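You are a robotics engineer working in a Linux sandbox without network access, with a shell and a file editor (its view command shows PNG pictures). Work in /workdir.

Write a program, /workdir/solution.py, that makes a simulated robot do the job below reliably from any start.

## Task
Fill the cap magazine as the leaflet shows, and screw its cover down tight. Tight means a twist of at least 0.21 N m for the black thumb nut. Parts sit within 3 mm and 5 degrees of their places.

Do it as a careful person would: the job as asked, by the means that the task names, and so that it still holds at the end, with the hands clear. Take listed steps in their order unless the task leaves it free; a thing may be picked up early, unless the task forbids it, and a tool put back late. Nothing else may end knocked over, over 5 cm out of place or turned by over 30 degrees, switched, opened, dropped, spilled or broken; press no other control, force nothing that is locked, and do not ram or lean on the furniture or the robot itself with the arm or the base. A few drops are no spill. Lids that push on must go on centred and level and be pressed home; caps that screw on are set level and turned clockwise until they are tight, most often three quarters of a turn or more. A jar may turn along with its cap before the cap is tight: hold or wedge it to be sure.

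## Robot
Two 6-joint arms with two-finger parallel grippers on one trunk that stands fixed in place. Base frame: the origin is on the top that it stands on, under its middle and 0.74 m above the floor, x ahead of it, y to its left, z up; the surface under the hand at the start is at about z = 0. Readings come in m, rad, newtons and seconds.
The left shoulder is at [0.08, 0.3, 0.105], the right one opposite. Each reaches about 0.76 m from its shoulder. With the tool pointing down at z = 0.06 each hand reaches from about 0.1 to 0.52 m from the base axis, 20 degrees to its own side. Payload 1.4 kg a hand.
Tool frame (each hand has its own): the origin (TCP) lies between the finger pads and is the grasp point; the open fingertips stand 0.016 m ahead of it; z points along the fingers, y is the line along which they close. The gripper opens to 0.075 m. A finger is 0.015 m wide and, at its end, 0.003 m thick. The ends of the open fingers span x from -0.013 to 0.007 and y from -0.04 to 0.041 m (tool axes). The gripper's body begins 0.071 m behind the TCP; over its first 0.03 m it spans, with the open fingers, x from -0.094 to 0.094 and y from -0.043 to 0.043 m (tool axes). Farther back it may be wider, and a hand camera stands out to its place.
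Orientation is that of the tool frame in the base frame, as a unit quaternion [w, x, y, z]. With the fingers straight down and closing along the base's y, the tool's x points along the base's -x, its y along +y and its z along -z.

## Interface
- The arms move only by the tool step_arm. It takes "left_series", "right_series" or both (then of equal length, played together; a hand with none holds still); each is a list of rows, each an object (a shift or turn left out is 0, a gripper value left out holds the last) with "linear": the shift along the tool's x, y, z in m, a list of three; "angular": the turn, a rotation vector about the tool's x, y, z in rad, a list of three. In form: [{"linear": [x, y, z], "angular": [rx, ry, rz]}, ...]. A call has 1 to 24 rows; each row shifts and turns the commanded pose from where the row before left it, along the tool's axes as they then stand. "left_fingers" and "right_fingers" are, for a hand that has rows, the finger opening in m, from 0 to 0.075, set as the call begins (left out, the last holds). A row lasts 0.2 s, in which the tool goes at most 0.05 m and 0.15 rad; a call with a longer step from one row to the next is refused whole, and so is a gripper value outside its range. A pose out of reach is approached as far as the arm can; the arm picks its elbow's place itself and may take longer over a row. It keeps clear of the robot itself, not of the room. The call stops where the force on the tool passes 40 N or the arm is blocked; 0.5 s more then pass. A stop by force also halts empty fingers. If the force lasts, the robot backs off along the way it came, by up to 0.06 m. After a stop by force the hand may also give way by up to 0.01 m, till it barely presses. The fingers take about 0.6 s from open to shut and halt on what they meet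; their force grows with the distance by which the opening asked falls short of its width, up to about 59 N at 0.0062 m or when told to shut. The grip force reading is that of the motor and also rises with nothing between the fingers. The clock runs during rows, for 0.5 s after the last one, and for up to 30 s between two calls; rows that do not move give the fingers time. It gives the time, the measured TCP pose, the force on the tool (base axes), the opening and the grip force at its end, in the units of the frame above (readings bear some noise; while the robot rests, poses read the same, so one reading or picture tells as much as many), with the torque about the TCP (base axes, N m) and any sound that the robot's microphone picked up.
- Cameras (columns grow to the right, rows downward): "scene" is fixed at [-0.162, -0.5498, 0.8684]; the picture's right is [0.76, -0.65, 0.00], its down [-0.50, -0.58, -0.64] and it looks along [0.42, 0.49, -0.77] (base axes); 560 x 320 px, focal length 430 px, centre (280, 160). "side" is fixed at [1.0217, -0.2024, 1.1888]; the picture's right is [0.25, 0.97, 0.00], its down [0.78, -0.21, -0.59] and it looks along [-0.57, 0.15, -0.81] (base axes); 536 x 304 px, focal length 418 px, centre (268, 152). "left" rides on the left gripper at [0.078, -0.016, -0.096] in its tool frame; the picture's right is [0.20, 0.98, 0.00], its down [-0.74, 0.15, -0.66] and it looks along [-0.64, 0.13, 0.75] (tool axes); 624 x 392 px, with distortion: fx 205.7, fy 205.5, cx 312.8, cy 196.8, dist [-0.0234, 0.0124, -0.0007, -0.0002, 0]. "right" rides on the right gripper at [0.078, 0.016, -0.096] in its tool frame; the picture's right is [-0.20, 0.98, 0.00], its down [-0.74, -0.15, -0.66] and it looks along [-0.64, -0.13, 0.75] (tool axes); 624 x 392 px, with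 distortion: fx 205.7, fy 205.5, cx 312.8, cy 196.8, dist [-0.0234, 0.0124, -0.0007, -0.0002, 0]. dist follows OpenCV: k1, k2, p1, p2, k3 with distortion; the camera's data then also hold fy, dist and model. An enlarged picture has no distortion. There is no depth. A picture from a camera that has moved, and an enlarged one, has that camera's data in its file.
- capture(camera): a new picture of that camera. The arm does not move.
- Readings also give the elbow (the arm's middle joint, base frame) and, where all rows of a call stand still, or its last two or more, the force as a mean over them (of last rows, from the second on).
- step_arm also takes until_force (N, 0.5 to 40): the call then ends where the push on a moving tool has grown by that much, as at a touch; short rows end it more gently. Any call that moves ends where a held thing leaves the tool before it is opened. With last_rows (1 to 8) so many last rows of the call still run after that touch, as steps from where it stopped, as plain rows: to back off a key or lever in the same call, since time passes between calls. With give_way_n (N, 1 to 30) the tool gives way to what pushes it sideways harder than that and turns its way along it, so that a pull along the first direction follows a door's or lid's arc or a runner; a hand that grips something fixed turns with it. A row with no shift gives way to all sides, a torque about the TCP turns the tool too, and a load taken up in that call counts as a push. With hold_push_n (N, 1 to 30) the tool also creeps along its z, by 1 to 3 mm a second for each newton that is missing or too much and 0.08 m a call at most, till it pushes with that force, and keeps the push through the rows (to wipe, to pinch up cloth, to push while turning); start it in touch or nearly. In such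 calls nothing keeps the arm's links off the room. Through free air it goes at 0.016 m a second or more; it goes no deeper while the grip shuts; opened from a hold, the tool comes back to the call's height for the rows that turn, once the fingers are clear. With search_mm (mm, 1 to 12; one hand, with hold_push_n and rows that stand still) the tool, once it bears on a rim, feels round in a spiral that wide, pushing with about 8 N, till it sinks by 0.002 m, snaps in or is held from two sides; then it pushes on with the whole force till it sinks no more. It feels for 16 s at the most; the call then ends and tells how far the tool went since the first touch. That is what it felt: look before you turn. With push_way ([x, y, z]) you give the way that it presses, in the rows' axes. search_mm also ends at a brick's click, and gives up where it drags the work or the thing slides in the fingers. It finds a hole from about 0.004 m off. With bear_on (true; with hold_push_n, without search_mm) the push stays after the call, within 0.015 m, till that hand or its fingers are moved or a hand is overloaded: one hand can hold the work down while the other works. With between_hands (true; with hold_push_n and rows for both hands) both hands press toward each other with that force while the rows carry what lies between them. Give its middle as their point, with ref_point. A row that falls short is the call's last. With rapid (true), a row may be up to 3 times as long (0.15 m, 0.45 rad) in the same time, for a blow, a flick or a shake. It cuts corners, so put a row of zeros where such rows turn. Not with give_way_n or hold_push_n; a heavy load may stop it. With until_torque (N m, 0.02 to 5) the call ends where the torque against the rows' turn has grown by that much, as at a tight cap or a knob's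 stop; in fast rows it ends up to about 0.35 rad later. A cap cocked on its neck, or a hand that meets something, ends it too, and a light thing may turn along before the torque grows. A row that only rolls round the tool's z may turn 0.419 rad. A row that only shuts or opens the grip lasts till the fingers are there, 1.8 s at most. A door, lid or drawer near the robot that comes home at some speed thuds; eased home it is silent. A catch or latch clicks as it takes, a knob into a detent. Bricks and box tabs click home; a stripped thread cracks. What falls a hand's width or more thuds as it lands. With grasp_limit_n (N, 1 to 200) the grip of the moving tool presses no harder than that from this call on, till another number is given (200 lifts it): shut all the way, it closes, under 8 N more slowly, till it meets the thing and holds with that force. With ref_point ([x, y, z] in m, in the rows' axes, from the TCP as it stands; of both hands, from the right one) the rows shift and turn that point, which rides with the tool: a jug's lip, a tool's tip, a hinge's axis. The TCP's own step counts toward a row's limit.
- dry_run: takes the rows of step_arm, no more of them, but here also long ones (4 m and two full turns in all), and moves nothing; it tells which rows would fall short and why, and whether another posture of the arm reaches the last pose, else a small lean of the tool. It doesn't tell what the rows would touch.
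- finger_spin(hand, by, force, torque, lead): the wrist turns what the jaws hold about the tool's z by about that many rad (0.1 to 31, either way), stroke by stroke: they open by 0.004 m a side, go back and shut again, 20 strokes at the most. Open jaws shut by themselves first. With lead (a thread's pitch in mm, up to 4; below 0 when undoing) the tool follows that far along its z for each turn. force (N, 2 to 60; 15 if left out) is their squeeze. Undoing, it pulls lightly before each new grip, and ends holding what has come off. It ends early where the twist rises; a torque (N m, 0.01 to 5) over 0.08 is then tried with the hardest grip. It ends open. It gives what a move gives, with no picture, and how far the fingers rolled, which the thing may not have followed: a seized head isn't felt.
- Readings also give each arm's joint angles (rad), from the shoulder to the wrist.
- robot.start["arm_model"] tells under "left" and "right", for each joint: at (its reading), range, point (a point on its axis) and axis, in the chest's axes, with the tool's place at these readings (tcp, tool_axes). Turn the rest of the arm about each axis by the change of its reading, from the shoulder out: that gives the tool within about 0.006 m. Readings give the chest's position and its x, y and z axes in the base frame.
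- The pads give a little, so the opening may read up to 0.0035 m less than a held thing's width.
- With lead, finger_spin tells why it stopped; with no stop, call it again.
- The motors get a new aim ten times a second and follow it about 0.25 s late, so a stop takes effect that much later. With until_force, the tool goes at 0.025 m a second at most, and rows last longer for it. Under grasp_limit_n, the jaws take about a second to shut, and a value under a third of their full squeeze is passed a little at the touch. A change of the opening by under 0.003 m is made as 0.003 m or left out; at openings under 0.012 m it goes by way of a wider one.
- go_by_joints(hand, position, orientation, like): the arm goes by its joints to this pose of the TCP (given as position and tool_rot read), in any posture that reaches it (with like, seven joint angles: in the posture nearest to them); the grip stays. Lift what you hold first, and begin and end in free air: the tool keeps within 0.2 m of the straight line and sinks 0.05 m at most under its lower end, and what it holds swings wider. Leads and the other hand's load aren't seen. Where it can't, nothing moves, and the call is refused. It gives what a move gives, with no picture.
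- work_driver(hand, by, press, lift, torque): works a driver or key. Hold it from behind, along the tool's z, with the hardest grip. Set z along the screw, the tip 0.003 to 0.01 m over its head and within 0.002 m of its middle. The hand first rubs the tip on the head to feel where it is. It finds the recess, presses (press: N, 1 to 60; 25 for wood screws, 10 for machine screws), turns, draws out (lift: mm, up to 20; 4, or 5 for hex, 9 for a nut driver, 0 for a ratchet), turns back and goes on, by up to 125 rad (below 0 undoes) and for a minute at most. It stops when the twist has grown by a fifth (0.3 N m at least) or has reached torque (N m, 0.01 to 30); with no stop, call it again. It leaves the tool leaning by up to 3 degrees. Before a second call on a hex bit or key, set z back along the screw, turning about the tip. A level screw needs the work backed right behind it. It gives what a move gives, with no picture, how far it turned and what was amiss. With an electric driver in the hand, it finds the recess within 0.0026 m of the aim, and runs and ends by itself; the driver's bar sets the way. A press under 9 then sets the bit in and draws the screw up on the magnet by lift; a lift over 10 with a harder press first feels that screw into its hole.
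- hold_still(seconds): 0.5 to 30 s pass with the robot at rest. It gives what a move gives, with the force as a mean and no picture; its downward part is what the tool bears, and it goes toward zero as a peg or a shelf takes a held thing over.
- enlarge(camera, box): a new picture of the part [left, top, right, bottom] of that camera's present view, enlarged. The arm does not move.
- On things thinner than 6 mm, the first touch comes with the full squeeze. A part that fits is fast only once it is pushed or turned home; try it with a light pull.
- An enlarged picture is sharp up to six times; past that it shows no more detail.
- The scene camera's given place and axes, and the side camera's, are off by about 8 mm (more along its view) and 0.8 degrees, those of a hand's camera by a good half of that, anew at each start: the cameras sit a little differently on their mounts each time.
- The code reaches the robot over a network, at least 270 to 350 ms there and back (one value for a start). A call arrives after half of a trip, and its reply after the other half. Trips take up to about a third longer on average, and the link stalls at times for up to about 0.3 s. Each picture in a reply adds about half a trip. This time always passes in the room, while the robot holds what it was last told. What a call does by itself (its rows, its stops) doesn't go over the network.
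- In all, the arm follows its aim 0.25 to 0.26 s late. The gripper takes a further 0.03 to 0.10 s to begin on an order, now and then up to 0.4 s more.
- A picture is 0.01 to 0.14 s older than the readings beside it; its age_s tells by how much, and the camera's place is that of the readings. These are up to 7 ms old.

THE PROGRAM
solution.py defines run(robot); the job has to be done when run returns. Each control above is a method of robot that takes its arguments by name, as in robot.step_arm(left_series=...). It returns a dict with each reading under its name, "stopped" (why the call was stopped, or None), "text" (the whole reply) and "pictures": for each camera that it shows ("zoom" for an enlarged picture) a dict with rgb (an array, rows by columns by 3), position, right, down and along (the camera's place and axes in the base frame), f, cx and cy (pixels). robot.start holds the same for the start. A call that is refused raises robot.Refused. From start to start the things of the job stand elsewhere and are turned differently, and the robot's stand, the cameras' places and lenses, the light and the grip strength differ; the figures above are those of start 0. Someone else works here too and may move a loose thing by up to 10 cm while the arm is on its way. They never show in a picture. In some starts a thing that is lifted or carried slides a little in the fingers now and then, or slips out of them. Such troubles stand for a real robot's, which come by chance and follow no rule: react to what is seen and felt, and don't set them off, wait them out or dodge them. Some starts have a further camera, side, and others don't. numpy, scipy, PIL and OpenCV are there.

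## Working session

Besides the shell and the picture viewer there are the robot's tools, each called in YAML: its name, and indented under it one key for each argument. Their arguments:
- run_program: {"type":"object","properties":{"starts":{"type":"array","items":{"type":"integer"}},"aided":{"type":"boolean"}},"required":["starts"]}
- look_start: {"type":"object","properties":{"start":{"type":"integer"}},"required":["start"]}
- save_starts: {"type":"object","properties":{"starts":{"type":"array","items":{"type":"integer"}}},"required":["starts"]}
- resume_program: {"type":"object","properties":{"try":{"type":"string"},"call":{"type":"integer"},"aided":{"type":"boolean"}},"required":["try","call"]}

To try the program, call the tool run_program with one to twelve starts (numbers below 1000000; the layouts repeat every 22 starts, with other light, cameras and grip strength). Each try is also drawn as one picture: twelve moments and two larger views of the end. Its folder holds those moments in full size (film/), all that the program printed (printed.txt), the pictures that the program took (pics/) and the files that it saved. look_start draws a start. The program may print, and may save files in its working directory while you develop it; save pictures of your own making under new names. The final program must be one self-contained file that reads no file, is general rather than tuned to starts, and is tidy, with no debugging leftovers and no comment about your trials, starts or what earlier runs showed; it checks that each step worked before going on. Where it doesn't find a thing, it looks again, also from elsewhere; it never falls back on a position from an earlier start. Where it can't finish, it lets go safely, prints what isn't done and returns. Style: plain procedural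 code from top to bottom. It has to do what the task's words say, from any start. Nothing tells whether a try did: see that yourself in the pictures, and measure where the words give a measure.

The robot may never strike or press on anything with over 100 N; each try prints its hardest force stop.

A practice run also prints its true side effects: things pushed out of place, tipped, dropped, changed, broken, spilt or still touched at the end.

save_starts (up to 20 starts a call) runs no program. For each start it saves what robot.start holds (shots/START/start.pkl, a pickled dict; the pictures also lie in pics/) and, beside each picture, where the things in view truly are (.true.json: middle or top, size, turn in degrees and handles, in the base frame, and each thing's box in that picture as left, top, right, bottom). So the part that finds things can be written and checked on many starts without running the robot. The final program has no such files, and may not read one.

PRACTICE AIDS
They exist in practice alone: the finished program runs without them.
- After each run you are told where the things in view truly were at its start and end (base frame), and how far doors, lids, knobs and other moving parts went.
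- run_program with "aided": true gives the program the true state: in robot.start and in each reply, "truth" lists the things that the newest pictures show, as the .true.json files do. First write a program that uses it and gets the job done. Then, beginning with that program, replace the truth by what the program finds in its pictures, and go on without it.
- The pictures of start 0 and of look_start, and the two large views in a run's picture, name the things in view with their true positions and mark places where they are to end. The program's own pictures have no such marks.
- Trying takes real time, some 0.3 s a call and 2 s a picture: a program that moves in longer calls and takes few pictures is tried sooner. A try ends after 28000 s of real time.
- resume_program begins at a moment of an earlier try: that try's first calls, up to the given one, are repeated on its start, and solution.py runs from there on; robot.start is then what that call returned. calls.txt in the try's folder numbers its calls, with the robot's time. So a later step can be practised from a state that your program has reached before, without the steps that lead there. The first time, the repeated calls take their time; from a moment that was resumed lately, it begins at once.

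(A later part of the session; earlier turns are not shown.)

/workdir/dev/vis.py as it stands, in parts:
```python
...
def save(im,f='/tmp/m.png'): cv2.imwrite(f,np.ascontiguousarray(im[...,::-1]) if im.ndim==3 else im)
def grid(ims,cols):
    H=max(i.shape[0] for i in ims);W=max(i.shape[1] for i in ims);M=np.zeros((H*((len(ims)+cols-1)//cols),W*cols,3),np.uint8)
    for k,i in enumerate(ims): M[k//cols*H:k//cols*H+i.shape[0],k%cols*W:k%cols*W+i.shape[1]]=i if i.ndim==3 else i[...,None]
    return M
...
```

```bash
cd /workdir && cat src/50_space.py src/60_move.py
```

```text
# ---------------------------------------------------------------- clearance and routes
# Bodies are balls (x, y, z, radius); the room is made of upright cylinders and boxes.

def beads(a, b, radius, n):
    return np.c_[np.linspace(a, b, n), np.full(n, radius)]


def hand_balls(hand, opening):
    finger = np.vstack([beads((0.005, 0.0015, 0.014), (-0.005, 0.0015, 0.014), 0.0017, 4),
                        beads((0.0035, 0.0025, 0.009), (0.003, 0.004, -0.012), 0.0035, 5),
                        beads((-0.007, 0.0015, 0.01), (-0.031, 0.002, -0.018), 0.003, 6),
                        beads((-0.001, 0.005, -0.02), (-0.003, 0.019, -0.055), 0.009, 4),
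                        beads((-0.03, 0.003, -0.028), (-0.06, 0.006, -0.06), 0.009, 4)]) + (0, opening / 2, 0, 0)
    rail = [beads((-0.079, y, -0.083), (-0.005, y, -0.083), 0.018, 4) for y in (-0.03, 0, 0.03)]
    return np.vstack([finger, finger * (1, -1, 1, 1), *rail, beads((-0.044, 0, -0.11), (-0.044, 0, -0.19), 0.04, 3),
                      beads((0.078, -0.016 * SIDE[hand], -0.1), (0.01, 0, -0.125), 0.024, 4)])


def thing_balls(kind):
    if kind == 'cover':
        return np.vstack([beads((x, -0.111, 0.004), (x, 0.111, 0.004), 0.004, 16) for x in (-0.048, -0.024, 0, 0.024, 0.048)])
    if kind in SPINDLE_Y:
        return np.vstack([np.c_[ring(r, 0.007, n=n)[:, :3], np.full(n, 0.007)] for r, n in ((0.042, 20), (0.02, 8))])
    return np.c_[ring(RADIUS[kind] - 0.003, 0.003, n=8)[:, :3], np.full(8, 0.003)]


def arm_balls(arm, Q, opening, load=None):
    """Centres and radii of the balls of the arm, its hand and its load, for each row of joint readings."""
    F = true_links(arm.hand, Q, arm.error)
    parts = [(F[1], beads((0, 0, 0.19), (0, 0, 0.264), 0.045, 2)), (F[2], beads((0.05, 0, 0.06), (0.245, 0, 0.06), 0.04, 4)),
             (F[6], hand_balls(arm.hand, opening))]
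    if load is not None:
        parts.append((F[6] @ load.pose, thing_balls(load.kind)))
    return np.concatenate([carry(M, balls[:, :3]) for M, balls in parts], -2), np.concatenate([b[:, 3] for _, b in parts])


def solids(kind):
    """Upright solids of a thing: (x, y, half length, half width, corner radius, top) in its own frame."""
    if kind == 'magazine':
        return [(0, 0, 0.06, 0.125, 0, 0)] + [(0, y, 0, 0, 0.007, STUD_TOP) for y in SPINDLE_Y.values()]
    if kind == 'cover':
        return [(0, 0, 0.052, 0.115, 0, PLATE), (0, 0, 0.029, 0.008, 0, 0.026)]
    if kind in SPINDLE_Y:
        return [(0, 0, 0, 0, 0.048, DRUM_TOP), (0, 0, 0, 0, 0.012, HUB_TOP)]
    return [(0, 0, 0, 0, RADIUS[kind], HEIGHT[kind])]


def hull(kind, pose, margin=0.001):
    """Points whose convex hull holds a thing."""
    around = ring(1, 0, n=16)[:, :2]
    outlines = [(np.sign(around.round(6)) * (a, b) + around * (corner + margin) + (x, y), top) for x, y, a, b, corner, top in solids(kind)]
    return carry(pose, np.vstack([np.c_[outline, np.full(16, z)] for outline, top in outlines for z in (-margin, top + margin)]))


def distance_to(points, x, y, half_x, half_y, corner, top):
    side = np.hypot(np.maximum(np.abs(points[..., 0] - x) - half_x, 0), np.maximum(np.abs(points[..., 1] - y) - half_y, 0)) - corner
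    return np.hypot(np.maximum(side, 0), np.maximum(points[..., 2] - top, 0))


def room_distance(job, arm, points, ignore):
    """Distance of points to the table, the mast, the arms' bases, low clutter and the known things."""
    x, y, z = np.moveaxis(points, -1, 0)
    near = [z + 0.005, distance_to(points, 0, 0, 0, 0, 0.05, 0.045), np.hypot(x + 0.15 * z, y) - 0.035,
            y - min(job.edges[0] - 0.02, -0.39), max(job.edges[1] + 0.02, 0.39) - y]
    near += [distance_to(points, *shoulder(hand)[:2], 0, 0, 0.05, 0.14) for hand in SIDE]
    if job.clutter is not None:
        near.append(np.hypot(sample(job.clutter, map_pixels(points)), np.maximum(z - 0.013, 0)))
    for thing in job.things:
        if any(thing is other for other in ignore):
            continue
        local = carry(inv(thing.pose), points)
        if thing.kind == 'leaflet':
            ahead = (LEAFLET_SLOPE * local[..., 2] - local[..., 0]) / np.hypot(1, LEAFLET_SLOPE) - 0.003
            near.append(norm(np.maximum([ahead, np.abs(local[..., 1]) - 0.222, local[..., 2] - 0.27], 0), axis=0))
        else:
            near += [distance_to(local, *solid) for solid in solids(thing.kind)]
    return np.min(near, 0)


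def clearance(job, arm, Q, opening=None, load=None, ignore=()):
    """The least gap between the arm and anything else, for each row of joint readings; negative if out of reach."""
    Q = np.atleast_2d(Q)
    result = np.full(len(Q), -1.0)
    valid = np.all((Q > LOW) & (Q < HIGH), 1)
    if valid.any():
        points, radii = arm_balls(arm, Q[valid], arm.opening if opening is None else opening, load)
        result[valid] = np.min(room_distance(job, arm, points, ignore) - radii, 1)
        other = next(a for a in job.arms if a is not arm)
        theirs, their_radii = arm_balls(other, other.q, other.opening)
        big, their_big = radii > 0.008, their_radii > 0.008
        apart = norm(points[:, big, None] - theirs[their_big], axis=-1) - radii[big, None] - their_radii[their_big]
        result[valid] = np.minimum(result[valid], apart.min((1, 2)) - 0.04)
    return result


def stretch(a, b):
    """Roughly how far the farthest part of the arm goes between two postures."""
    return norm((b - a) * (0.45, 0.45, 0.4, 0.3, 0.2, 0.12), axis=-1)


def route(job, arm, goal, margin):
    """Postures that lead to the goal through free air, or None."""
    ends = np.array([arm.q, goal])
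    spare = np.minimum(clearance(job, arm, ends, load=arm.load) - 0.002, margin)
    raised = readings_for(arm, shifted(true_links(arm.hand, ends, arm.error)[-1][:, None], np.outer([0.015, 0.03, 0.06, 0.1], UP)))
    between = ends[0] + job.random.uniform(-0.1, 1.1, (200, 1)) * (ends[1] - ends[0])
    between += job.random.normal((0, -0.25, -0.1, 0, 0, 0), (0.15, 0.25, 0.3, 0.3, 0.1, 0.4), (200, 6))
    stops = np.vstack([raised.reshape(-1, 6), between])
    nodes = np.vstack([ends, stops[clearance(job, arm, stops, load=arm.load) > margin][:70]])
    cost = stretch(nodes[:, None], nodes[None]) + 0.02
    checked = set()
    for _ in range(300):
        before = dijkstra(cost, indices=1, return_predecessors=True)[1]
        if before[0] < 0:
            return None
        path = [0]
        while path[-1] != 1:
            path.append(before[path[-1]])
        for a, b in set(zip(path, path[1:])) - checked:
            Q = np.linspace(nodes[a], nodes[b], int(cost[a, b] / 0.007))
            need = np.minimum(margin, np.min(spare[:, None] + 0.3 * stretch(ends[:, None], Q), 0))
            if np.any(clearance(job, arm, Q, load=arm.load) < need):
                cost[a, b] = cost[b, a] = 0
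                break
            checked.add((a, b))
        else:
            return nodes[path]
    return None
# ---------------------------------------------------------------- moving

def note(job, reply):
    """Take over the readings; the tool's position refines the coarser joint angles."""
    job.reply = reply
    for arm in job.arms:
        a, s = reply[arm.hand + '_joint angles'], SIDE[arm.hand]
        q = np.array([-s * a[0], a[1], a[3], a[4], s * (a[5] - np.pi / 2), s * a[6]])
        place = tool_at(arm.hand, q)[:3, 3]
        J = (tool_at(arm.hand, q + 1e-6 * np.eye(6))[:, :3, 3] - place).T / 1e-6
        arm.q = q + np.linalg.solve(J.T @ J + 0.03 * np.eye(6), J.T @ (reply[arm.hand + '_position'] - place))
        arm.opening = reply[arm.hand + '_opening']


def send(job, arm, poses, opening=None, **options):
    """Command the poses, one a row. Returns False if the move was stopped."""
    if opening is not None:
        options[arm.hand + '_fingers'] = float(np.clip(opening, 0, OPEN))
    for k in range(0, len(poses), 24):
        part = np.array([arm.aim, *poses[k:k + 24]])
        rows = [{'linear': step[:3].tolist(), 'angular': step[3:].tolist()} for step in gap(np.eye(4), inv(part[:-1]) @ part[1:])]
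        note(job, job.robot.step_arm(**{arm.hand + '_series': rows}, **options))
        stopped = job.reply['stopped'] or any('out of reach' in key for key in job.reply)
        arm.aim = tool_at(arm.hand, arm.q) if stopped else part[-1]
        if stopped:
            return False
    return True


def eased(n):
    t = np.arange(1, n + 1) / n
    return (t + t * t * (3 - 2 * t)) / 2


def line(A, B, pitch=0.02):
    step = gap(A, B)
    n = int(1.25 * max(norm(step[:3]) / pitch, norm(step[3:]) / 0.12)) + 1
    return [nudged(A, step * t) for t in eased(n)]


def travel(job, arm, goal, opening=None, margin=0.015):
    """Go through free air to a posture. Returns whether the arm got there."""
    corners = route(job, arm, goal, margin)
    if corners is None:
        return False
    corners[0] = np.nan_to_num(joints_for(arm.hand, arm.aim) - arm.q) + arm.q
    poses = []
    for a, b in zip(corners, corners[1:]):
        dense = tool_at(arm.hand, np.linspace(a, b, 41))
        steps = gap(dense[:-1], dense[1:])
        n = int(50 * max(norm(steps[:, :3], axis=1).max() / 0.045, norm(steps[:, 3:], axis=1).max() / 0.14)) + 1
        poses += list(tool_at(arm.hand, a + np.outer(eased(n), b - a)))
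    arrived = send(job, arm, poses + poses[-1:], opening)
    reached = tool_at(arm.hand, arm.q)
    if norm(gap(arm.aim, reached) / np.repeat([0.006, 0.03], 3)) > 1:
        arm.aim = reached
    return arrived


def aim_for(arm, M):
    """The command that takes the tool from where it truly is to M, the present lag kept."""
    goal = readings_for(arm, M)
    step = gap(tool_pose(arm), M) if np.isnan(goal).any() else gap(tool_at(arm.hand, arm.q), tool_at(arm.hand, goal))
    return nudged(arm.aim, step)


def shift_to(job, arm, M, pitch=0.012, **options):
    return send(job, arm, line(arm.aim, aim_for(arm, M), pitch), **options)


def set_fingers(job, arm, opening, **options):
    return send(job, arm, [arm.aim] * 2, opening, **options)
```

```bash
cd /workdir && cat src/70_look.py src/75_survey.py src/90_run.py
```

```text
# ---------------------------------------------------------------- looking

FINGER_HULL = np.array([(7, 3.5, 16), (7, -0.5, 16), (-7, -0.5, 15), (-7, 3.5, 15), (7, 8, -12), (7, -0.5, -12),
                        (-30, -0.5, -12), (-30, 4, -12), (7, 28, -55), (7, -0.5, -70), (7, 20, -72), (-75, -0.5, -62)]) * 1e-3
RAIL_HULL = np.array(list(product((-0.094, 0.012), (-0.046, 0.046), (-0.1, -0.064))))
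COMPASS = unit(np.array([v for v in product((-1.0, 0, 1), repeat=3) if any(v)]))


def blank(pic, points):
    """Mark the part of the picture that a convex body hides."""
    outline = cv2.convexHull(np.round(project(pic, points)[0]).astype(np.int32))
    cv2.fillConvexPoly(pic['free'], outline, 0)
    cv2.polylines(pic['free'], [outline], True, 0, 3)


def blank_hand(pic, tool, opening):
    pic['free'] = np.pad(np.ones(np.subtract(pic['rgb'].shape[:2], 6), np.float32), 3)
    blank(pic, carry(tool, RAIL_HULL))
    for s, part in product((1, -1), (FINGER_HULL[:8], FINGER_HULL[4:])):
        blank(pic, carry(tool, (part + (0, opening / 2, 0)) * (1, s, 1)))


def picture(job, arm, box=None):
    """A picture by the hand's camera, with the camera's calibrated pose and the hand blanked out."""
    reply = job.robot.capture(camera=arm.hand) if box is None else job.robot.enlarge(camera=arm.hand, box=box)
    pic = dict(next(iter(reply['pictures'].values())), hand=arm.hand)
    given = frame(Rotation.from_matrix(np.c_[pic['right'], pic['down'], pic['along']]).as_matrix(), pic['position'])
    pic['q'] = joints_for(arm.hand, given @ inv(camera_mount(arm.hand)))
    pic['pose'] = true_camera(arm.hand, pic['q'], arm.error)
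    blank_hand(pic, pic['pose'] @ inv(camera_mount(arm.hand, arm.error[6:12])), arm.opening)
    return pic


def close_up(job, arm, centre, radius):
    """An enlarged picture of a ball in space, or None if it lies outside the camera's view."""
    pixels, depth = project(dict(arm.lens, pose=true_camera(arm.hand, arm.q, arm.error)), centre + radius * COMPASS)
    size = arm.lens['rgb'].shape[1::-1]
    low, high = np.clip(pixels.min(0), 0, size), np.clip(pixels.max(0), 0, size)
    if depth.max() < 0.03 or np.any(high - low < 12):
        return None
    half = np.maximum((high - low) / 2, 32)
    middle = np.clip((low + high) / 2, half, size - half)
    return picture(job, arm, [int(v) for v in (*(middle - half), *(middle + half))])


def sight_fingers(job, arm):
    """Find the camera's place on the hand from the outline of the empty fingers."""
    pic = picture(job, arm, [200, 110, 440, 260])
    pic['pose'] = camera_mount(arm.hand, arm.error[6:12])
    pic['free'] = np.pad(np.ones(np.subtract(pic['rgb'].shape[:2], 6), np.float32), 3)
    model = finger_model(arm.opening)
    pose, information, share = fit(pic, model, slide(pic, model, [np.eye(4)], 0.01), [0.004] * 3 + [0.008] * 3, centre=np.eye(4))
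    if share > 0.6:
        add_sighting(job, pic, None, pose, information)
    return share > 0.6


def middle_of(kind, pose):
    return carry(pose, [(0, 0, HEIGHT[kind] / 2)])[0]


def match(pic, kind, pose, reach, turns):
    """Search a picture, within reach of a pose, for a thing that stands upright, and fit its model."""
    ray = unit(pose[:3, 3] - pic['pose'][:3, 3])
    depths = np.arange(-int(reach / 0.006), int(reach / 0.006) + 1) * 0.006
    if len(turns) > 1:
        pose = slide(pic, MODELS[kind], [pose @ upright(0, 0, 0, a) for a in turns], reach)
    pose = slide(pic, MODELS[kind], [shifted(pose, ray * d) for d in depths], reach)
    return fit(pic, MODELS[kind], pose, [0.02, 0.02, reach / 2, 3 * reach, 3 * reach, 0.2], (8, 6, 4, 3, 2, 2))


def sight(job, arm, thing, reach, guess=None, turns=(0.0,), least=0.55):
    """Look closely at a thing and refine its place. Returns its pose as seen from here, or None."""
    guess = thing.pose @ upright(0, 0, 0, thing.spin - heading(thing.pose)) if guess is None else guess
    pic = close_up(job, arm, middle_of(thing.kind, guess), 1.1 * max(RADIUS[thing.kind], 0.013) + reach)
    if pic is None:
        return None
    if arm.load is not None:
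        blank_load(pic, arm.load.kind, tool_pose(arm) @ arm.load.pose)
    for other in job.things:
        if other is not thing and other.kind in ('dome', 'flat') and norm(other.pose[:2, 3] - guess[:2, 3]) < RADIUS[thing.kind]:
            blank(pic, hull(other.kind, other.pose))
    pose, information, share = match(pic, thing.kind, guess, reach, turns)
    if share < least:
        return None
    thing.spin = heading(pose)
    if thing.kind in OBLONG:
        pose = pose @ upright(0, 0, 0, np.pi * round((heading(thing.pose) - thing.spin) / np.pi))
    add_sighting(job, pic, thing, pose, information)
    adjust(job)
    seen = true_camera(arm.hand, pic['q'], arm.error) @ inv(pic['pose']) @ pose
    level = thing.pose @ upright(0, 0, 0, 0 if thing.kind in OBLONG else heading(seen) - heading(thing.pose))
    play = play_of(pic, pose)
    return nudged(level, play @ np.linalg.solve(play + scatter_of(information), gap(level, seen)))


def blank_load(pic, kind, pose):
    """The clear cover hides things only with its handle."""
    points = hull(kind, pose)
    blank(pic, points[32:] if kind == 'cover' else points)
# ---------------------------------------------------------------- finding the things

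# Viewpoints: swing toward the arm's own side, distance from its base, height, roll and outward tilt.
FIRST_VIEWS = [(0.6, 0.25, 0.16, -0.6, 0.0), (0.0, 0.24, 0.16, 0.5, 0.1), (-0.2, 0.3, 0.15, -0.6, 0.0),
               (-0.6, 0.25, 0.16, -0.4, 0.0), (-1.0, 0.25, 0.16, 0.7, 0.1)]
ALL_VIEWS = [(-1.3, 0.2, 0.16, 0, 0), (-0.6, 0.17, 0.16, 0, 0), (0.05, 0.17, 0.16, 0, 0), (0.7, 0.17, 0.16, 0, 0),
             (1.3, 0.17, 0.16, 0, 0), (1.0, 0.37, 0.15, 0, 0.15), (0.5, 0.37, 0.15, 0, 0.15), (0.05, 0.37, 0.15, 0, 0.15),
             (-0.4, 0.37, 0.15, 0, 0.15), (-0.85, 0.37, 0.15, 0, 0.15)]
CELL = 0.002
MAP_X, MAP_Y = np.arange(-0.1, 0.76, CELL), np.arange(-0.95, 0.95, CELL)
# How each kind shows from above: a blob's colour, height and radius, the ring that differs from it, the least contrast.
BLOBS = {'blue': ('blue', 0.02, 0.044, (0.058, 0.07), 0.5), 'green': ('green', 0.02, 0.044, (0.058, 0.07), 0.5),
         'cover': ('dark', 0.02, 0.008, (0.044, 0.052), 0.75), 'nut': ('dark', 0.013, 0.011, (0.023, 0.03), 0.55),
         'dome': ('copper', 0.013, 0.007, (0.016, 0.022), 0.35), 'flat': ('grey', 0.022, 0.005, (0.013, 0.019), 0.3)}
TURNS = {'blue': np.arange(-5, 5) * np.pi / 25, 'green': np.arange(-5, 5) * np.pi / 25, 'cover': np.arange(-7, 8) * 0.05}
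NEEDED = {'magazine': 1, 'blue': 1, 'green': 1, 'dome': 5, 'flat': 5, 'cover': 1, 'nut': 2}


def viewpoint(arm, view):
    swing, radius, height, roll, tilt = view
    s = SIDE[arm.hand]
    base = upright(*shoulder(arm.hand)[:2], 0, swing * s)
    return joints_for(arm.hand, base @ frame(about(1, -tilt) @ about(2, roll * s) @ DOWN, (radius, 0, height)))


def map_pixels(points):
    return (points[..., 1::-1] - (MAP_Y[0], MAP_X[0])) / CELL


def from_above(pic, image, z):
    """An image laid onto the map at a height, and where on the map it is seen steeply enough."""
    points = np.dstack([*np.meshgrid(MAP_X, MAP_Y, indexing='ij'), np.full((len(MAP_X), len(MAP_Y)), z)])
    pixels, depth = project(pic, points)
    eye = pic['pose'][:3, 3]
    steep = norm(points[..., :2] - eye[:2], axis=2) < 2.2 * (eye[2] - z)
    return sample(image, pixels), steep & (depth > 0.02) & (sample(pic['free'], pixels) > 0.99)


def colours(job, pic):
    """Masks of the colours that matter, judged against the colour of the wooden top."""
    rgb = cv2.GaussianBlur(pic['rgb'].astype(np.float32), (0, 0), 0.6) + 8
    light = rgb.mean(2)
    red, yellow = np.log(rgb[..., 0] / rgb[..., 1]), np.log(rgb[..., 1] / rgb[..., 2])
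    woody = (red > 0.12) & (red < 0.6) & (yellow > 0.12)
    if woody.mean() > 0.05:
        job.wood = [np.median(channel[woody]) for channel in (light, red, yellow)]
    wood_light, wood_red, wood_yellow = job.wood
    warmth = (red + yellow) / (wood_red + wood_yellow)
    masks = {'wood': (warmth > 0.4) & (red > 0.3 * wood_red) & (light > 0.4 * wood_light),
             'blue': (red + yellow < -0.35) & (yellow < -0.15), 'green': (red < -0.25) & (yellow > 0),
             'dark': (light < 0.62 * wood_light) & (np.abs(warmth) < 0.6), 'copper': red > wood_red + 0.17,
             'grey': np.clip(2.2 - 2.6 * np.abs(warmth), 0, 1), 'white': (light > wood_light) & (np.abs(warmth) < 0.45)}
    return {name: mask.astype(np.float32) for name, mask in masks.items()}


def ring_mean(image, inner, outer):
    steps = np.arange(-int(outer / CELL), int(outer / CELL) + 1) * CELL
    radius = np.hypot(*np.meshgrid(steps, steps))
    kernel = ((radius >= inner) & (radius <= outer)).astype(np.float32)
    return cv2.filter2D(image.astype(np.float32), -1, kernel / kernel.sum())


def blobs(job, pic, masks, kind):
    """Places of the isolated blobs that may be things of a kind, the clearest first."""
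    colour, z, radius, around, least = BLOBS[kind]
    mask, seen = from_above(pic, masks[colour], z)
    seen &= (MAP_Y > job.edges[0]) & (MAP_Y < job.edges[1])
    ring_seen = ring_mean(seen, *around)
    score = ring_mean(mask * seen, 0, radius) - ring_mean(mask * seen, *around) / np.maximum(ring_seen, 0.01)
    score = cv2.GaussianBlur(score * (ring_seen > 0.6), (0, 0), 0.8)
    places = []
    while score.max() > least and len(places) < 12:
        i, j = np.unravel_index(score.argmax(), score.shape)
        places.append(np.array([MAP_X[i], MAP_Y[j]]))
        cv2.circle(score, (int(j), int(i)), int(around[0] / CELL), 0, -1)
    return places


def on_ring(pic, mask, place, radius):
    points = ring(radius, 0.02, place)[:, :3]
    return sample(mask, project(pic, points)[0]) * in_view(pic, points)


def of_kind(job, kind, loose=None):
    return [thing for thing in job.things if thing.kind == kind and loose in (None, thing.loose)]


def confirm(job, arm, kind, guess, gate):
    """Check a suspected thing in an enlarged picture; add it, or refine the known one within gate of it."""
    known = [t for t in of_kind(job, kind) if norm(t.pose[:2, 3] - guess[:2, 3]) < gate]
    thing = known[0] if known else new_thing(kind, guess)
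    if known and (sum(s.thing is thing and s.hand == arm.hand for s in job.sightings) > (3 if gate > 0.02 else 1)):
        return
    if not known and kind != 'magazine' and room_distance(job, arm, carry(guess, [(0, 0, 0.02)]), ())[0] < 0.004:
        return
    if sight(job, arm, thing, 0.012, guess, TURNS.get(kind, (0.0,))) is not None and not known:
        job.things.append(thing)


def suspects(job, pic, kinds):
    """Kinds and rough poses, at the height of their blobs, of the things that a picture suggests."""
    masks = colours(job, pic)
    places = {kind: blobs(job, pic, masks, kind) for kind in kinds if kind in BLOBS}
    for blue, green in product(places.get('blue', []), places.get('green', [])):
        middle = (blue + green) / 2
        if 'magazine' in kinds and abs(norm(blue - green) - 0.124) < 0.025 and on_ring(pic, masks['wood'], middle, 0.035).mean() < 0.2:
            yield 'magazine', upright(*middle, 0.02, np.arctan2(*(blue - green) * (-1, 1)))
    for kind, found in places.items():
        for place in found:
            bar = np.fft.fft(on_ring(pic, masks['dark'], place, 0.022))[-2] / 48
            if (kind != 'cover' or abs(bar) > 0.12) and (kind not in SPINDLE_Y or on_ring(pic, masks['wood'], place, 0.06).mean() > 0.4):
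                yield kind, upright(*place, BLOBS[kind][1], np.angle(bar) / 2)


def scan(job, arm, kinds):
    """Take an overview picture from here and confirm the things of these kinds that it suggests."""
    pic = picture(job, arm)
    job.overviews.append(pic)
    for kind, blob in suspects(job, pic, kinds):
        camera = true_camera(arm.hand, pic['q'], arm.error)
        height = DECK if kind == 'magazine' else blob[2, 3]
        blob, eye = camera @ inv(pic['pose']) @ blob, camera[:3, 3]
        x, y, _ = eye + (blob[:3, 3] - eye) * (height - eye[2]) / (blob[2, 3] - eye[2])
        confirm(job, arm, kind, upright(x, y, DECK * (kind == 'magazine'), heading(blob)), 0.07 if NEEDED[kind] == 1 else 0.015)


def chart(job):
    """Lay all overview pictures onto the map, and find where the table ends. Returns what is seen, wood and white."""
    counts = np.zeros((3, len(MAP_X), len(MAP_Y)), np.float32)
    for pic in job.overviews:
        arm = next(a for a in job.arms if a.hand == pic['hand'])
        pic = dict(pic, pose=true_camera(arm.hand, pic['q'], arm.error), free=pic['free'].copy())
        for thing in job.things:
            if thing.loose and project(pic, thing.pose[:3, 3])[1] > RADIUS[thing.kind]:
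                blank(pic, hull(thing.kind, thing.pose, 0.003))
        masks = colours(job, pic)
        laid, seen = from_above(pic, np.dstack([masks['wood'], masks['white']]), 0)
        counts += np.array([seen, laid[..., 0] * seen, laid[..., 1] * seen])
    seen, wood, white = counts[0] > 0, *(counts[1:] / np.maximum(counts[0], 1))
    top = cv2.blur((np.sum(wood[MAP_X < 0.6], 0) / (np.sum(seen[MAP_X < 0.6], 0) + 15))[None], (9, 1))[0] > 0.2
    job.edges = [np.max(MAP_Y[~top & (MAP_Y < -0.36)], initial=MAP_Y[0]), np.min(MAP_Y[~top & (MAP_Y > 0.36)], initial=MAP_Y[-1])]
    return seen, wood, white


def chart_obstacles(job):
    """Find the leaflet's foot as a long border from wood to white, and take all else that is no wood as low clutter."""
    seen, wood, white = chart(job)
    across, along = np.meshgrid(np.arange(-40, 41) * CELL, np.arange(-115, 116) * CELL, indexing='ij')
    best, foot = 0.3, None
    for yaw in np.arange(-0.3, 0.3, 0.02):
        x, y = np.cos(yaw) * across + np.sin(yaw) * along, np.cos(yaw) * along - np.sin(yaw) * across
        kernel = np.clip(x / CELL, -1, 1) * (np.abs(x) < 0.012) * (np.abs(y) < 0.21)
        score = cv2.filter2D(white - wood, -1, kernel / np.abs(kernel).sum())
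        i, j = np.unravel_index(score.argmax(), score.shape)
        if score[i, j] > best:
            best, foot = score[i, j], upright(MAP_X[i], MAP_Y[j], 0, yaw)
    if foot is not None:
        job.things = [t for t in job.things if t.kind != 'leaflet'] + [new_thing('leaflet', foot)]
    clutter = cv2.morphologyEx((seen & (wood < 0.3)).astype(np.uint8), cv2.MORPH_OPEN, np.ones((3, 3)))
    job.clutter = cv2.distanceTransform(1 - clutter, cv2.DIST_L2, 5) * CELL
# ---------------------------------------------------------------- the job

def new_job(robot):
    arms = [SimpleNamespace(hand=hand, error=ERROR_MEAN, load=None, lens=robot.start['pictures'][hand]) for hand in SIDE]
    job = SimpleNamespace(robot=robot, arms=arms, things=[], sightings=[], clutter=None, random=np.random.default_rng(0),
                          overviews=[], wood=[125, 0.28, 0.42])
    note(job, robot.start)
    for arm in arms:
        arm.aim = tool_at(arm.hand, arm.q)
        pic = dict(arm.lens, hand=arm.hand, q=arm.q, pose=true_camera(arm.hand, arm.q, arm.error))
        blank_hand(pic, tool_pose(arm), arm.opening)
        job.overviews.append(pic)
    chart(job)
    return job
```

```bash
cd /workdir && cat solution.py | tail -70; cat /tmp/b.py; cat dev/fake.py dev/fake2.py dev/vis.py dev/ed.py dev/build.py; ls runs; ls runs/010*
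```

```text
import sys;sys.path.insert(0,'/workdir/dev')
from main import *
import pickle,time
def run(robot):
    job=new_job(robot);log=[];t0=time.time()
    for arm in job.arms: sight_fingers(job,arm);print(travel(job,arm,viewpoint(arm,PARKED)),end=' ')
    for arm in job.arms:
        for k,v in enumerate(FIRST_VIEWS+ALL_VIEWS):
            ok=travel(job,arm,viewpoint(arm,v),opening=0.075 if k<2 else 0.02 if k<4 else 0)
            if not ok: print('F',k,end=' ')
            if k<4: print(int(sight_fingers(job,arm)),end='');adjust(job)
            p=picture(job,arm);log.append(p)
        travel(job,arm,viewpoint(arm,PARKED))
    job.robot=None;job.reply=None
    pickle.dump((job,log),open('log.pkl','wb'));print(' real',time.time()-t0)
import sys;sys.path.insert(0,'/workdir/dev')
from fake2 import *
import main,vis,time
ims=[]
for s in map(int,sys.argv[1:]):
    old,log=pickle.load(open(f'runs/010_start{s}/log.pkl','rb'));r=Fake(s);job=new_job(r);job.sightings=old.sightings;adjust(job);T=truth(s);t0=time.time()
    cur={};cnt=[0]
    def pict(job,arm,box=None):
        p=dict(cur['p']);p.pop('edges',None);p['pose']=true_camera(arm.hand,p['q'],arm.error)
        if box is not None:
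            cnt[0]+=1;k=1.6;p['rgb']=cv2.resize(p['rgb'],None,fx=k,fy=k,interpolation=cv2.INTER_CUBIC);p['free']=cv2.resize(p['free'],None,fx=k,fy=k)
            for n in('f','fy','cx','cy'): p[n]*=k
        else: p['free']=p['free'].copy()
        return p
    main.picture=pict
    for kinds,idx in((['magazine','blue','green','cover'],[0,1,2,3,14,15,16,17]),(['dome','flat','nut'],[*range(4,14),*range(18,28)])):
        for i in idx:
            p=log[i];arm=job.arms[i//14];arm.q=p['q'];cur['p']=p;scan(job,arm,kinds)
        chart(job);print(s,'zooms',cnt,np.round(job.edges,2),round(time.time()-t0))
    chart_obstacles(job)
    for t in job.things:
        c=[x for x in T if x[0]==t.kind]
        if c: x=min(c,key=lambda x:norm(x[1][:2]-t.pose[:2,3]));print(t.kind,np.round((t.pose[:2,3]-x[1][:2])*1e3).astype(int),sum(q.thing is t for q in job.sightings),end='; ')
        else: print(t.kind,t.pose[:2,3],end='; ')
    print()
    seen,wood,white=chart(job);im=(np.dstack([wood,white,job.clutter==0])*255).astype(np.uint8)
    for t in job.things: cv2.circle(im,tuple(map_pixels(t.pose[:3,3]).astype(int)),int(RADIUS.get(t.kind,.01)/CELL),(255,255,255),1)
    ims.append(cv2.resize(im[::-1,::-1][:,60:],None,fx=.7,fy=.7,interpolation=cv2.INTER_AREA))
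vis.save(vis.grid(ims,2))
import sys;sys.path.insert(0,'/workdir/dev')
from main import *
import pickle
np.set_printoptions(precision=3,suppress=True,linewidth=170)
class Fake:
    def __init__(s,n=0):
        s.start=pickle.load(open(f'/workdir/shots/{n}/start.pkl','rb'));s.r=dict(s.start);s.rows=0
        j=new_job(s);s.M={a.hand:a.aim for a in j.arms}
    def step_arm(s,**k):
        for h in SIDE:
            for row in k.get(h+'_series',[]):
                assert norm(row['linear'])<=.05 and norm(row['angular'])<=.15,row
                s.M[h]=s.M[h]@frame(turn(row['angular']),row['linear']);s.rows+=1
            q=joints_for(h,s.M[h]);g=SIDE[h];s.r[h+'_joint angles']=[-g*q[0],q[1],0,q[2],q[3],g*q[4]+np.pi/2,g*q[5]];s.r[h+'_position']=s.M[h][:3,3]
            s.r[h+'_opening']=k.get(h+'_fingers',s.r[h+'_opening'])
        s.r['stopped']=None;return dict(s.r)
from fake import *
import kin,json
def truth(n):
    T={}
    import glob
    for f in glob.glob(f'/workdir/shots/{n%22}/pics/*.true.json'):
        d=json.load(open(f))
        for t in (d if isinstance(d,list) else d['things']): T[t['name'],tuple(t['centre'])]=t
    K={'blue drum':'blue','green drum':'green','domed weld cap':'dome','flat weld cap':'flat','clear magazine cover':'cover','black thumb nut':'nut','leaflet':'leaflet'}
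    return [(K[t['name']],np.array(t['centre']),t['yaw']) for t in T.values() if t['name'] in K]
from kin import *
import cv2
from scipy.ndimage import map_coordinates
def project(p,C,X):
    Y=(np.asarray(X,float)-C[:3,3])@C[:3,:3];z=np.maximum(Y[...,2],1e-4);x=Y[...,0]/z;y=Y[...,1]/z
    if 'dist' in p:
        k1,k2,p1,p2,_=p['dist'];r=x*x+y*y;g=1+k1*r+k2*r*r
        x,y=x*g+2*p1*x*y+p2*(r+2*x*x),y*g+p1*(r+2*y*y)+2*p2*x*y
    return np.stack([p['f']*x+p['cx']-.5,p.get('fy',p['f'])*y+p['cy']-.5],-1)
def rays(p,C,uv):
    K=np.array([[p['f'],0,p['cx']-.5],[0,p.get('fy',p['f']),p['cy']-.5],[0,0,1]])
    n=cv2.undistortPoints(np.asarray(uv,float).reshape(-1,1,2),K,np.array(p.get('dist',[0,0,0,0,0]),float)).reshape(-1,2)
    return np.c_[n,np.ones(len(n))]@C[:3,:3].T
def onplane(p,C,uv,z):
    d=rays(p,C,uv);return C[:3,3]+d*((z-C[2,3])/d[:,2:3])
def ortho(p,C,z,x0,x1,y0,y1,s):
    xs=np.arange(x1,x0,-s);ys=np.arange(y1,y0,-s);X=np.stack(list(np.meshgrid(xs,ys,indexing='ij'))+[np.full((len(xs),len(ys)),z)],-1)
    uv=project(p,C,X).astype(np.float32)
    return cv2.remap(p['rgb'],uv[...,0],uv[...,1],cv2.INTER_LINEAR)
def circle(c,r,n=90):
    a=np.arange(n)*2*np.pi/n
    return np.array(c,float)+r*np.c_[np.cos(a),np.sin(a),0*a]
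def save(im,f='/tmp/m.png'): cv2.imwrite(f,np.ascontiguousarray(im[...,::-1]) if im.ndim==3 else im)
def grid(ims,cols):
    H=max(i.shape[0] for i in ims);W=max(i.shape[1] for i in ims);M=np.zeros((H*((len(ims)+cols-1)//cols),W*cols,3),np.uint8)
    for k,i in enumerate(ims): M[k//cols*H:k//cols*H+i.shape[0],k%cols*W:k%cols*W+i.shape[1]]=i if i.ndim==3 else i[...,None]
    return M
def draw(im,uv,col=(255,0,255),closed=True):
    cv2.polylines(im,[np.round(np.clip(uv,-5000,5000)*16).astype(np.int32)],closed,col,1,cv2.LINE_AA,4)
def sub(f,a,b):
    f='/workdir/src/'+f;s=open(f).read();assert s.count(a)==1,(f,a,s.count(a));open(f,'w').write(s.replace(a,b))
def redef(f,name,new):
    f='/workdir/src/'+f;s=open(f).read();a=s.index('def '+name+'(');b=s.find('\n\n\n',a);b=len(s) if b<0 else b
    open(f,'w').write(s[:a]+new.strip('\n')+(s[b:] if b<len(s) else '\n'))
import glob
src='\n\n'.join(open(f).read() for f in sorted(glob.glob('/workdir/src/*.py')))
open('/workdir/dev/main.py','w').write(src)
001_start0
004_start4
005_start0
006_start0
006_start1
006_start19
007_start0
008_start0
010_start10
010_start13
010_start3
010_start8
runs/010_start10:
calls.txt
film
film.png
log.pkl
pics
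printed.txt
solution.py

runs/010_start13:
calls.txt
film
film.png
log.pkl
pics
printed.txt
solution.py

runs/010_start3:
calls.txt
film
film.png
log.pkl
pics
printed.txt
solution.py

runs/010_start8:
calls.txt
film
film.png
log.pkl
pics
printed.txt
solution.py
```

View /workdir/start0/pics/000_scene.png

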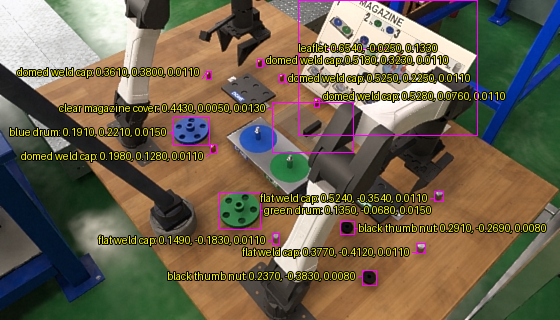

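```bash
cd /workdir && ls runs/001_start0/pics runs/004_start4/pics runs/005_start0/pics | head -80; ls /tmp/*.png; ls pics
```

```text
runs/001_start0/pics:
000_left.json
000_left.png
000_right.json
000_right.png
000_scene.json
000_scene.png
000_side.json
000_side.png
001_zoom.json
001_zoom.png
002_zoom.json
002_zoom.png
003_zoom.json
003_zoom.png
004_zoom.json
004_zoom.png
005_zoom.json
005_zoom.png
006_zoom.json
006_zoom.png

runs/004_start4/pics:
000_left.json
000_left.png
000_right.json
000_right.png
000_scene.json
000_scene.png
000_side.json
000_side.png
001_zoom.json
001_zoom.png
002_zoom.json
002_zoom.png
003_zoom.json
003_zoom.png
004_zoom.json
004_zoom.png
005_zoom.json
005_zoom.png
007_left.json
007_left.png

runs/005_start0/pics:
000_left.json
000_left.png
000_right.json
000_right.png
000_scene.json
000_scene.png
000_side.json
000_side.png
044_left.json
044_left.png
045_side.json
045_side.png
046_zoom.json
046_zoom.png
047_zoom.json
047_zoom.png
049_left.json
049_left.png
052_left.json
052_left.png
053_right.json
053_right.png
057_left.json
057_left.png
058_zoom.json
058_zoom.png
060_left.json
060_left.png
061_zoom.json
061_zoom.png
064_left.json
064_left.png
065_zoom.json
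065_zoom.png
067_left.json
/tmp/m.png
/tmp/m2.png
```

```bash
cd /workdir && python3 -c "
import sys;sys.path.insert(0,'dev')
import vis,cv2,glob
ims=[cv2.imread(f)[...,::-1] for f in sorted(glob.glob('runs/001_start0/pics/*zoom.png'))+sorted(glob.glob('runs/004_start4/pics/*zoom.png'))]
print([i.shape for i in ims])
vis.save(vis.grid([cv2.resize(i,None,fx=.5,fy=.5,interpolation=cv2.INTER_AREA) for i in ims],4))"
```

```text
[(320, 560, 3), (320, 560, 3), (320, 560, 3), (388, 624, 3), (388, 624, 3), (304, 536, 3), (320, 560, 3), (320, 560, 3), (320, 560, 3), (320, 560, 3), (320, 560, 3)]
```

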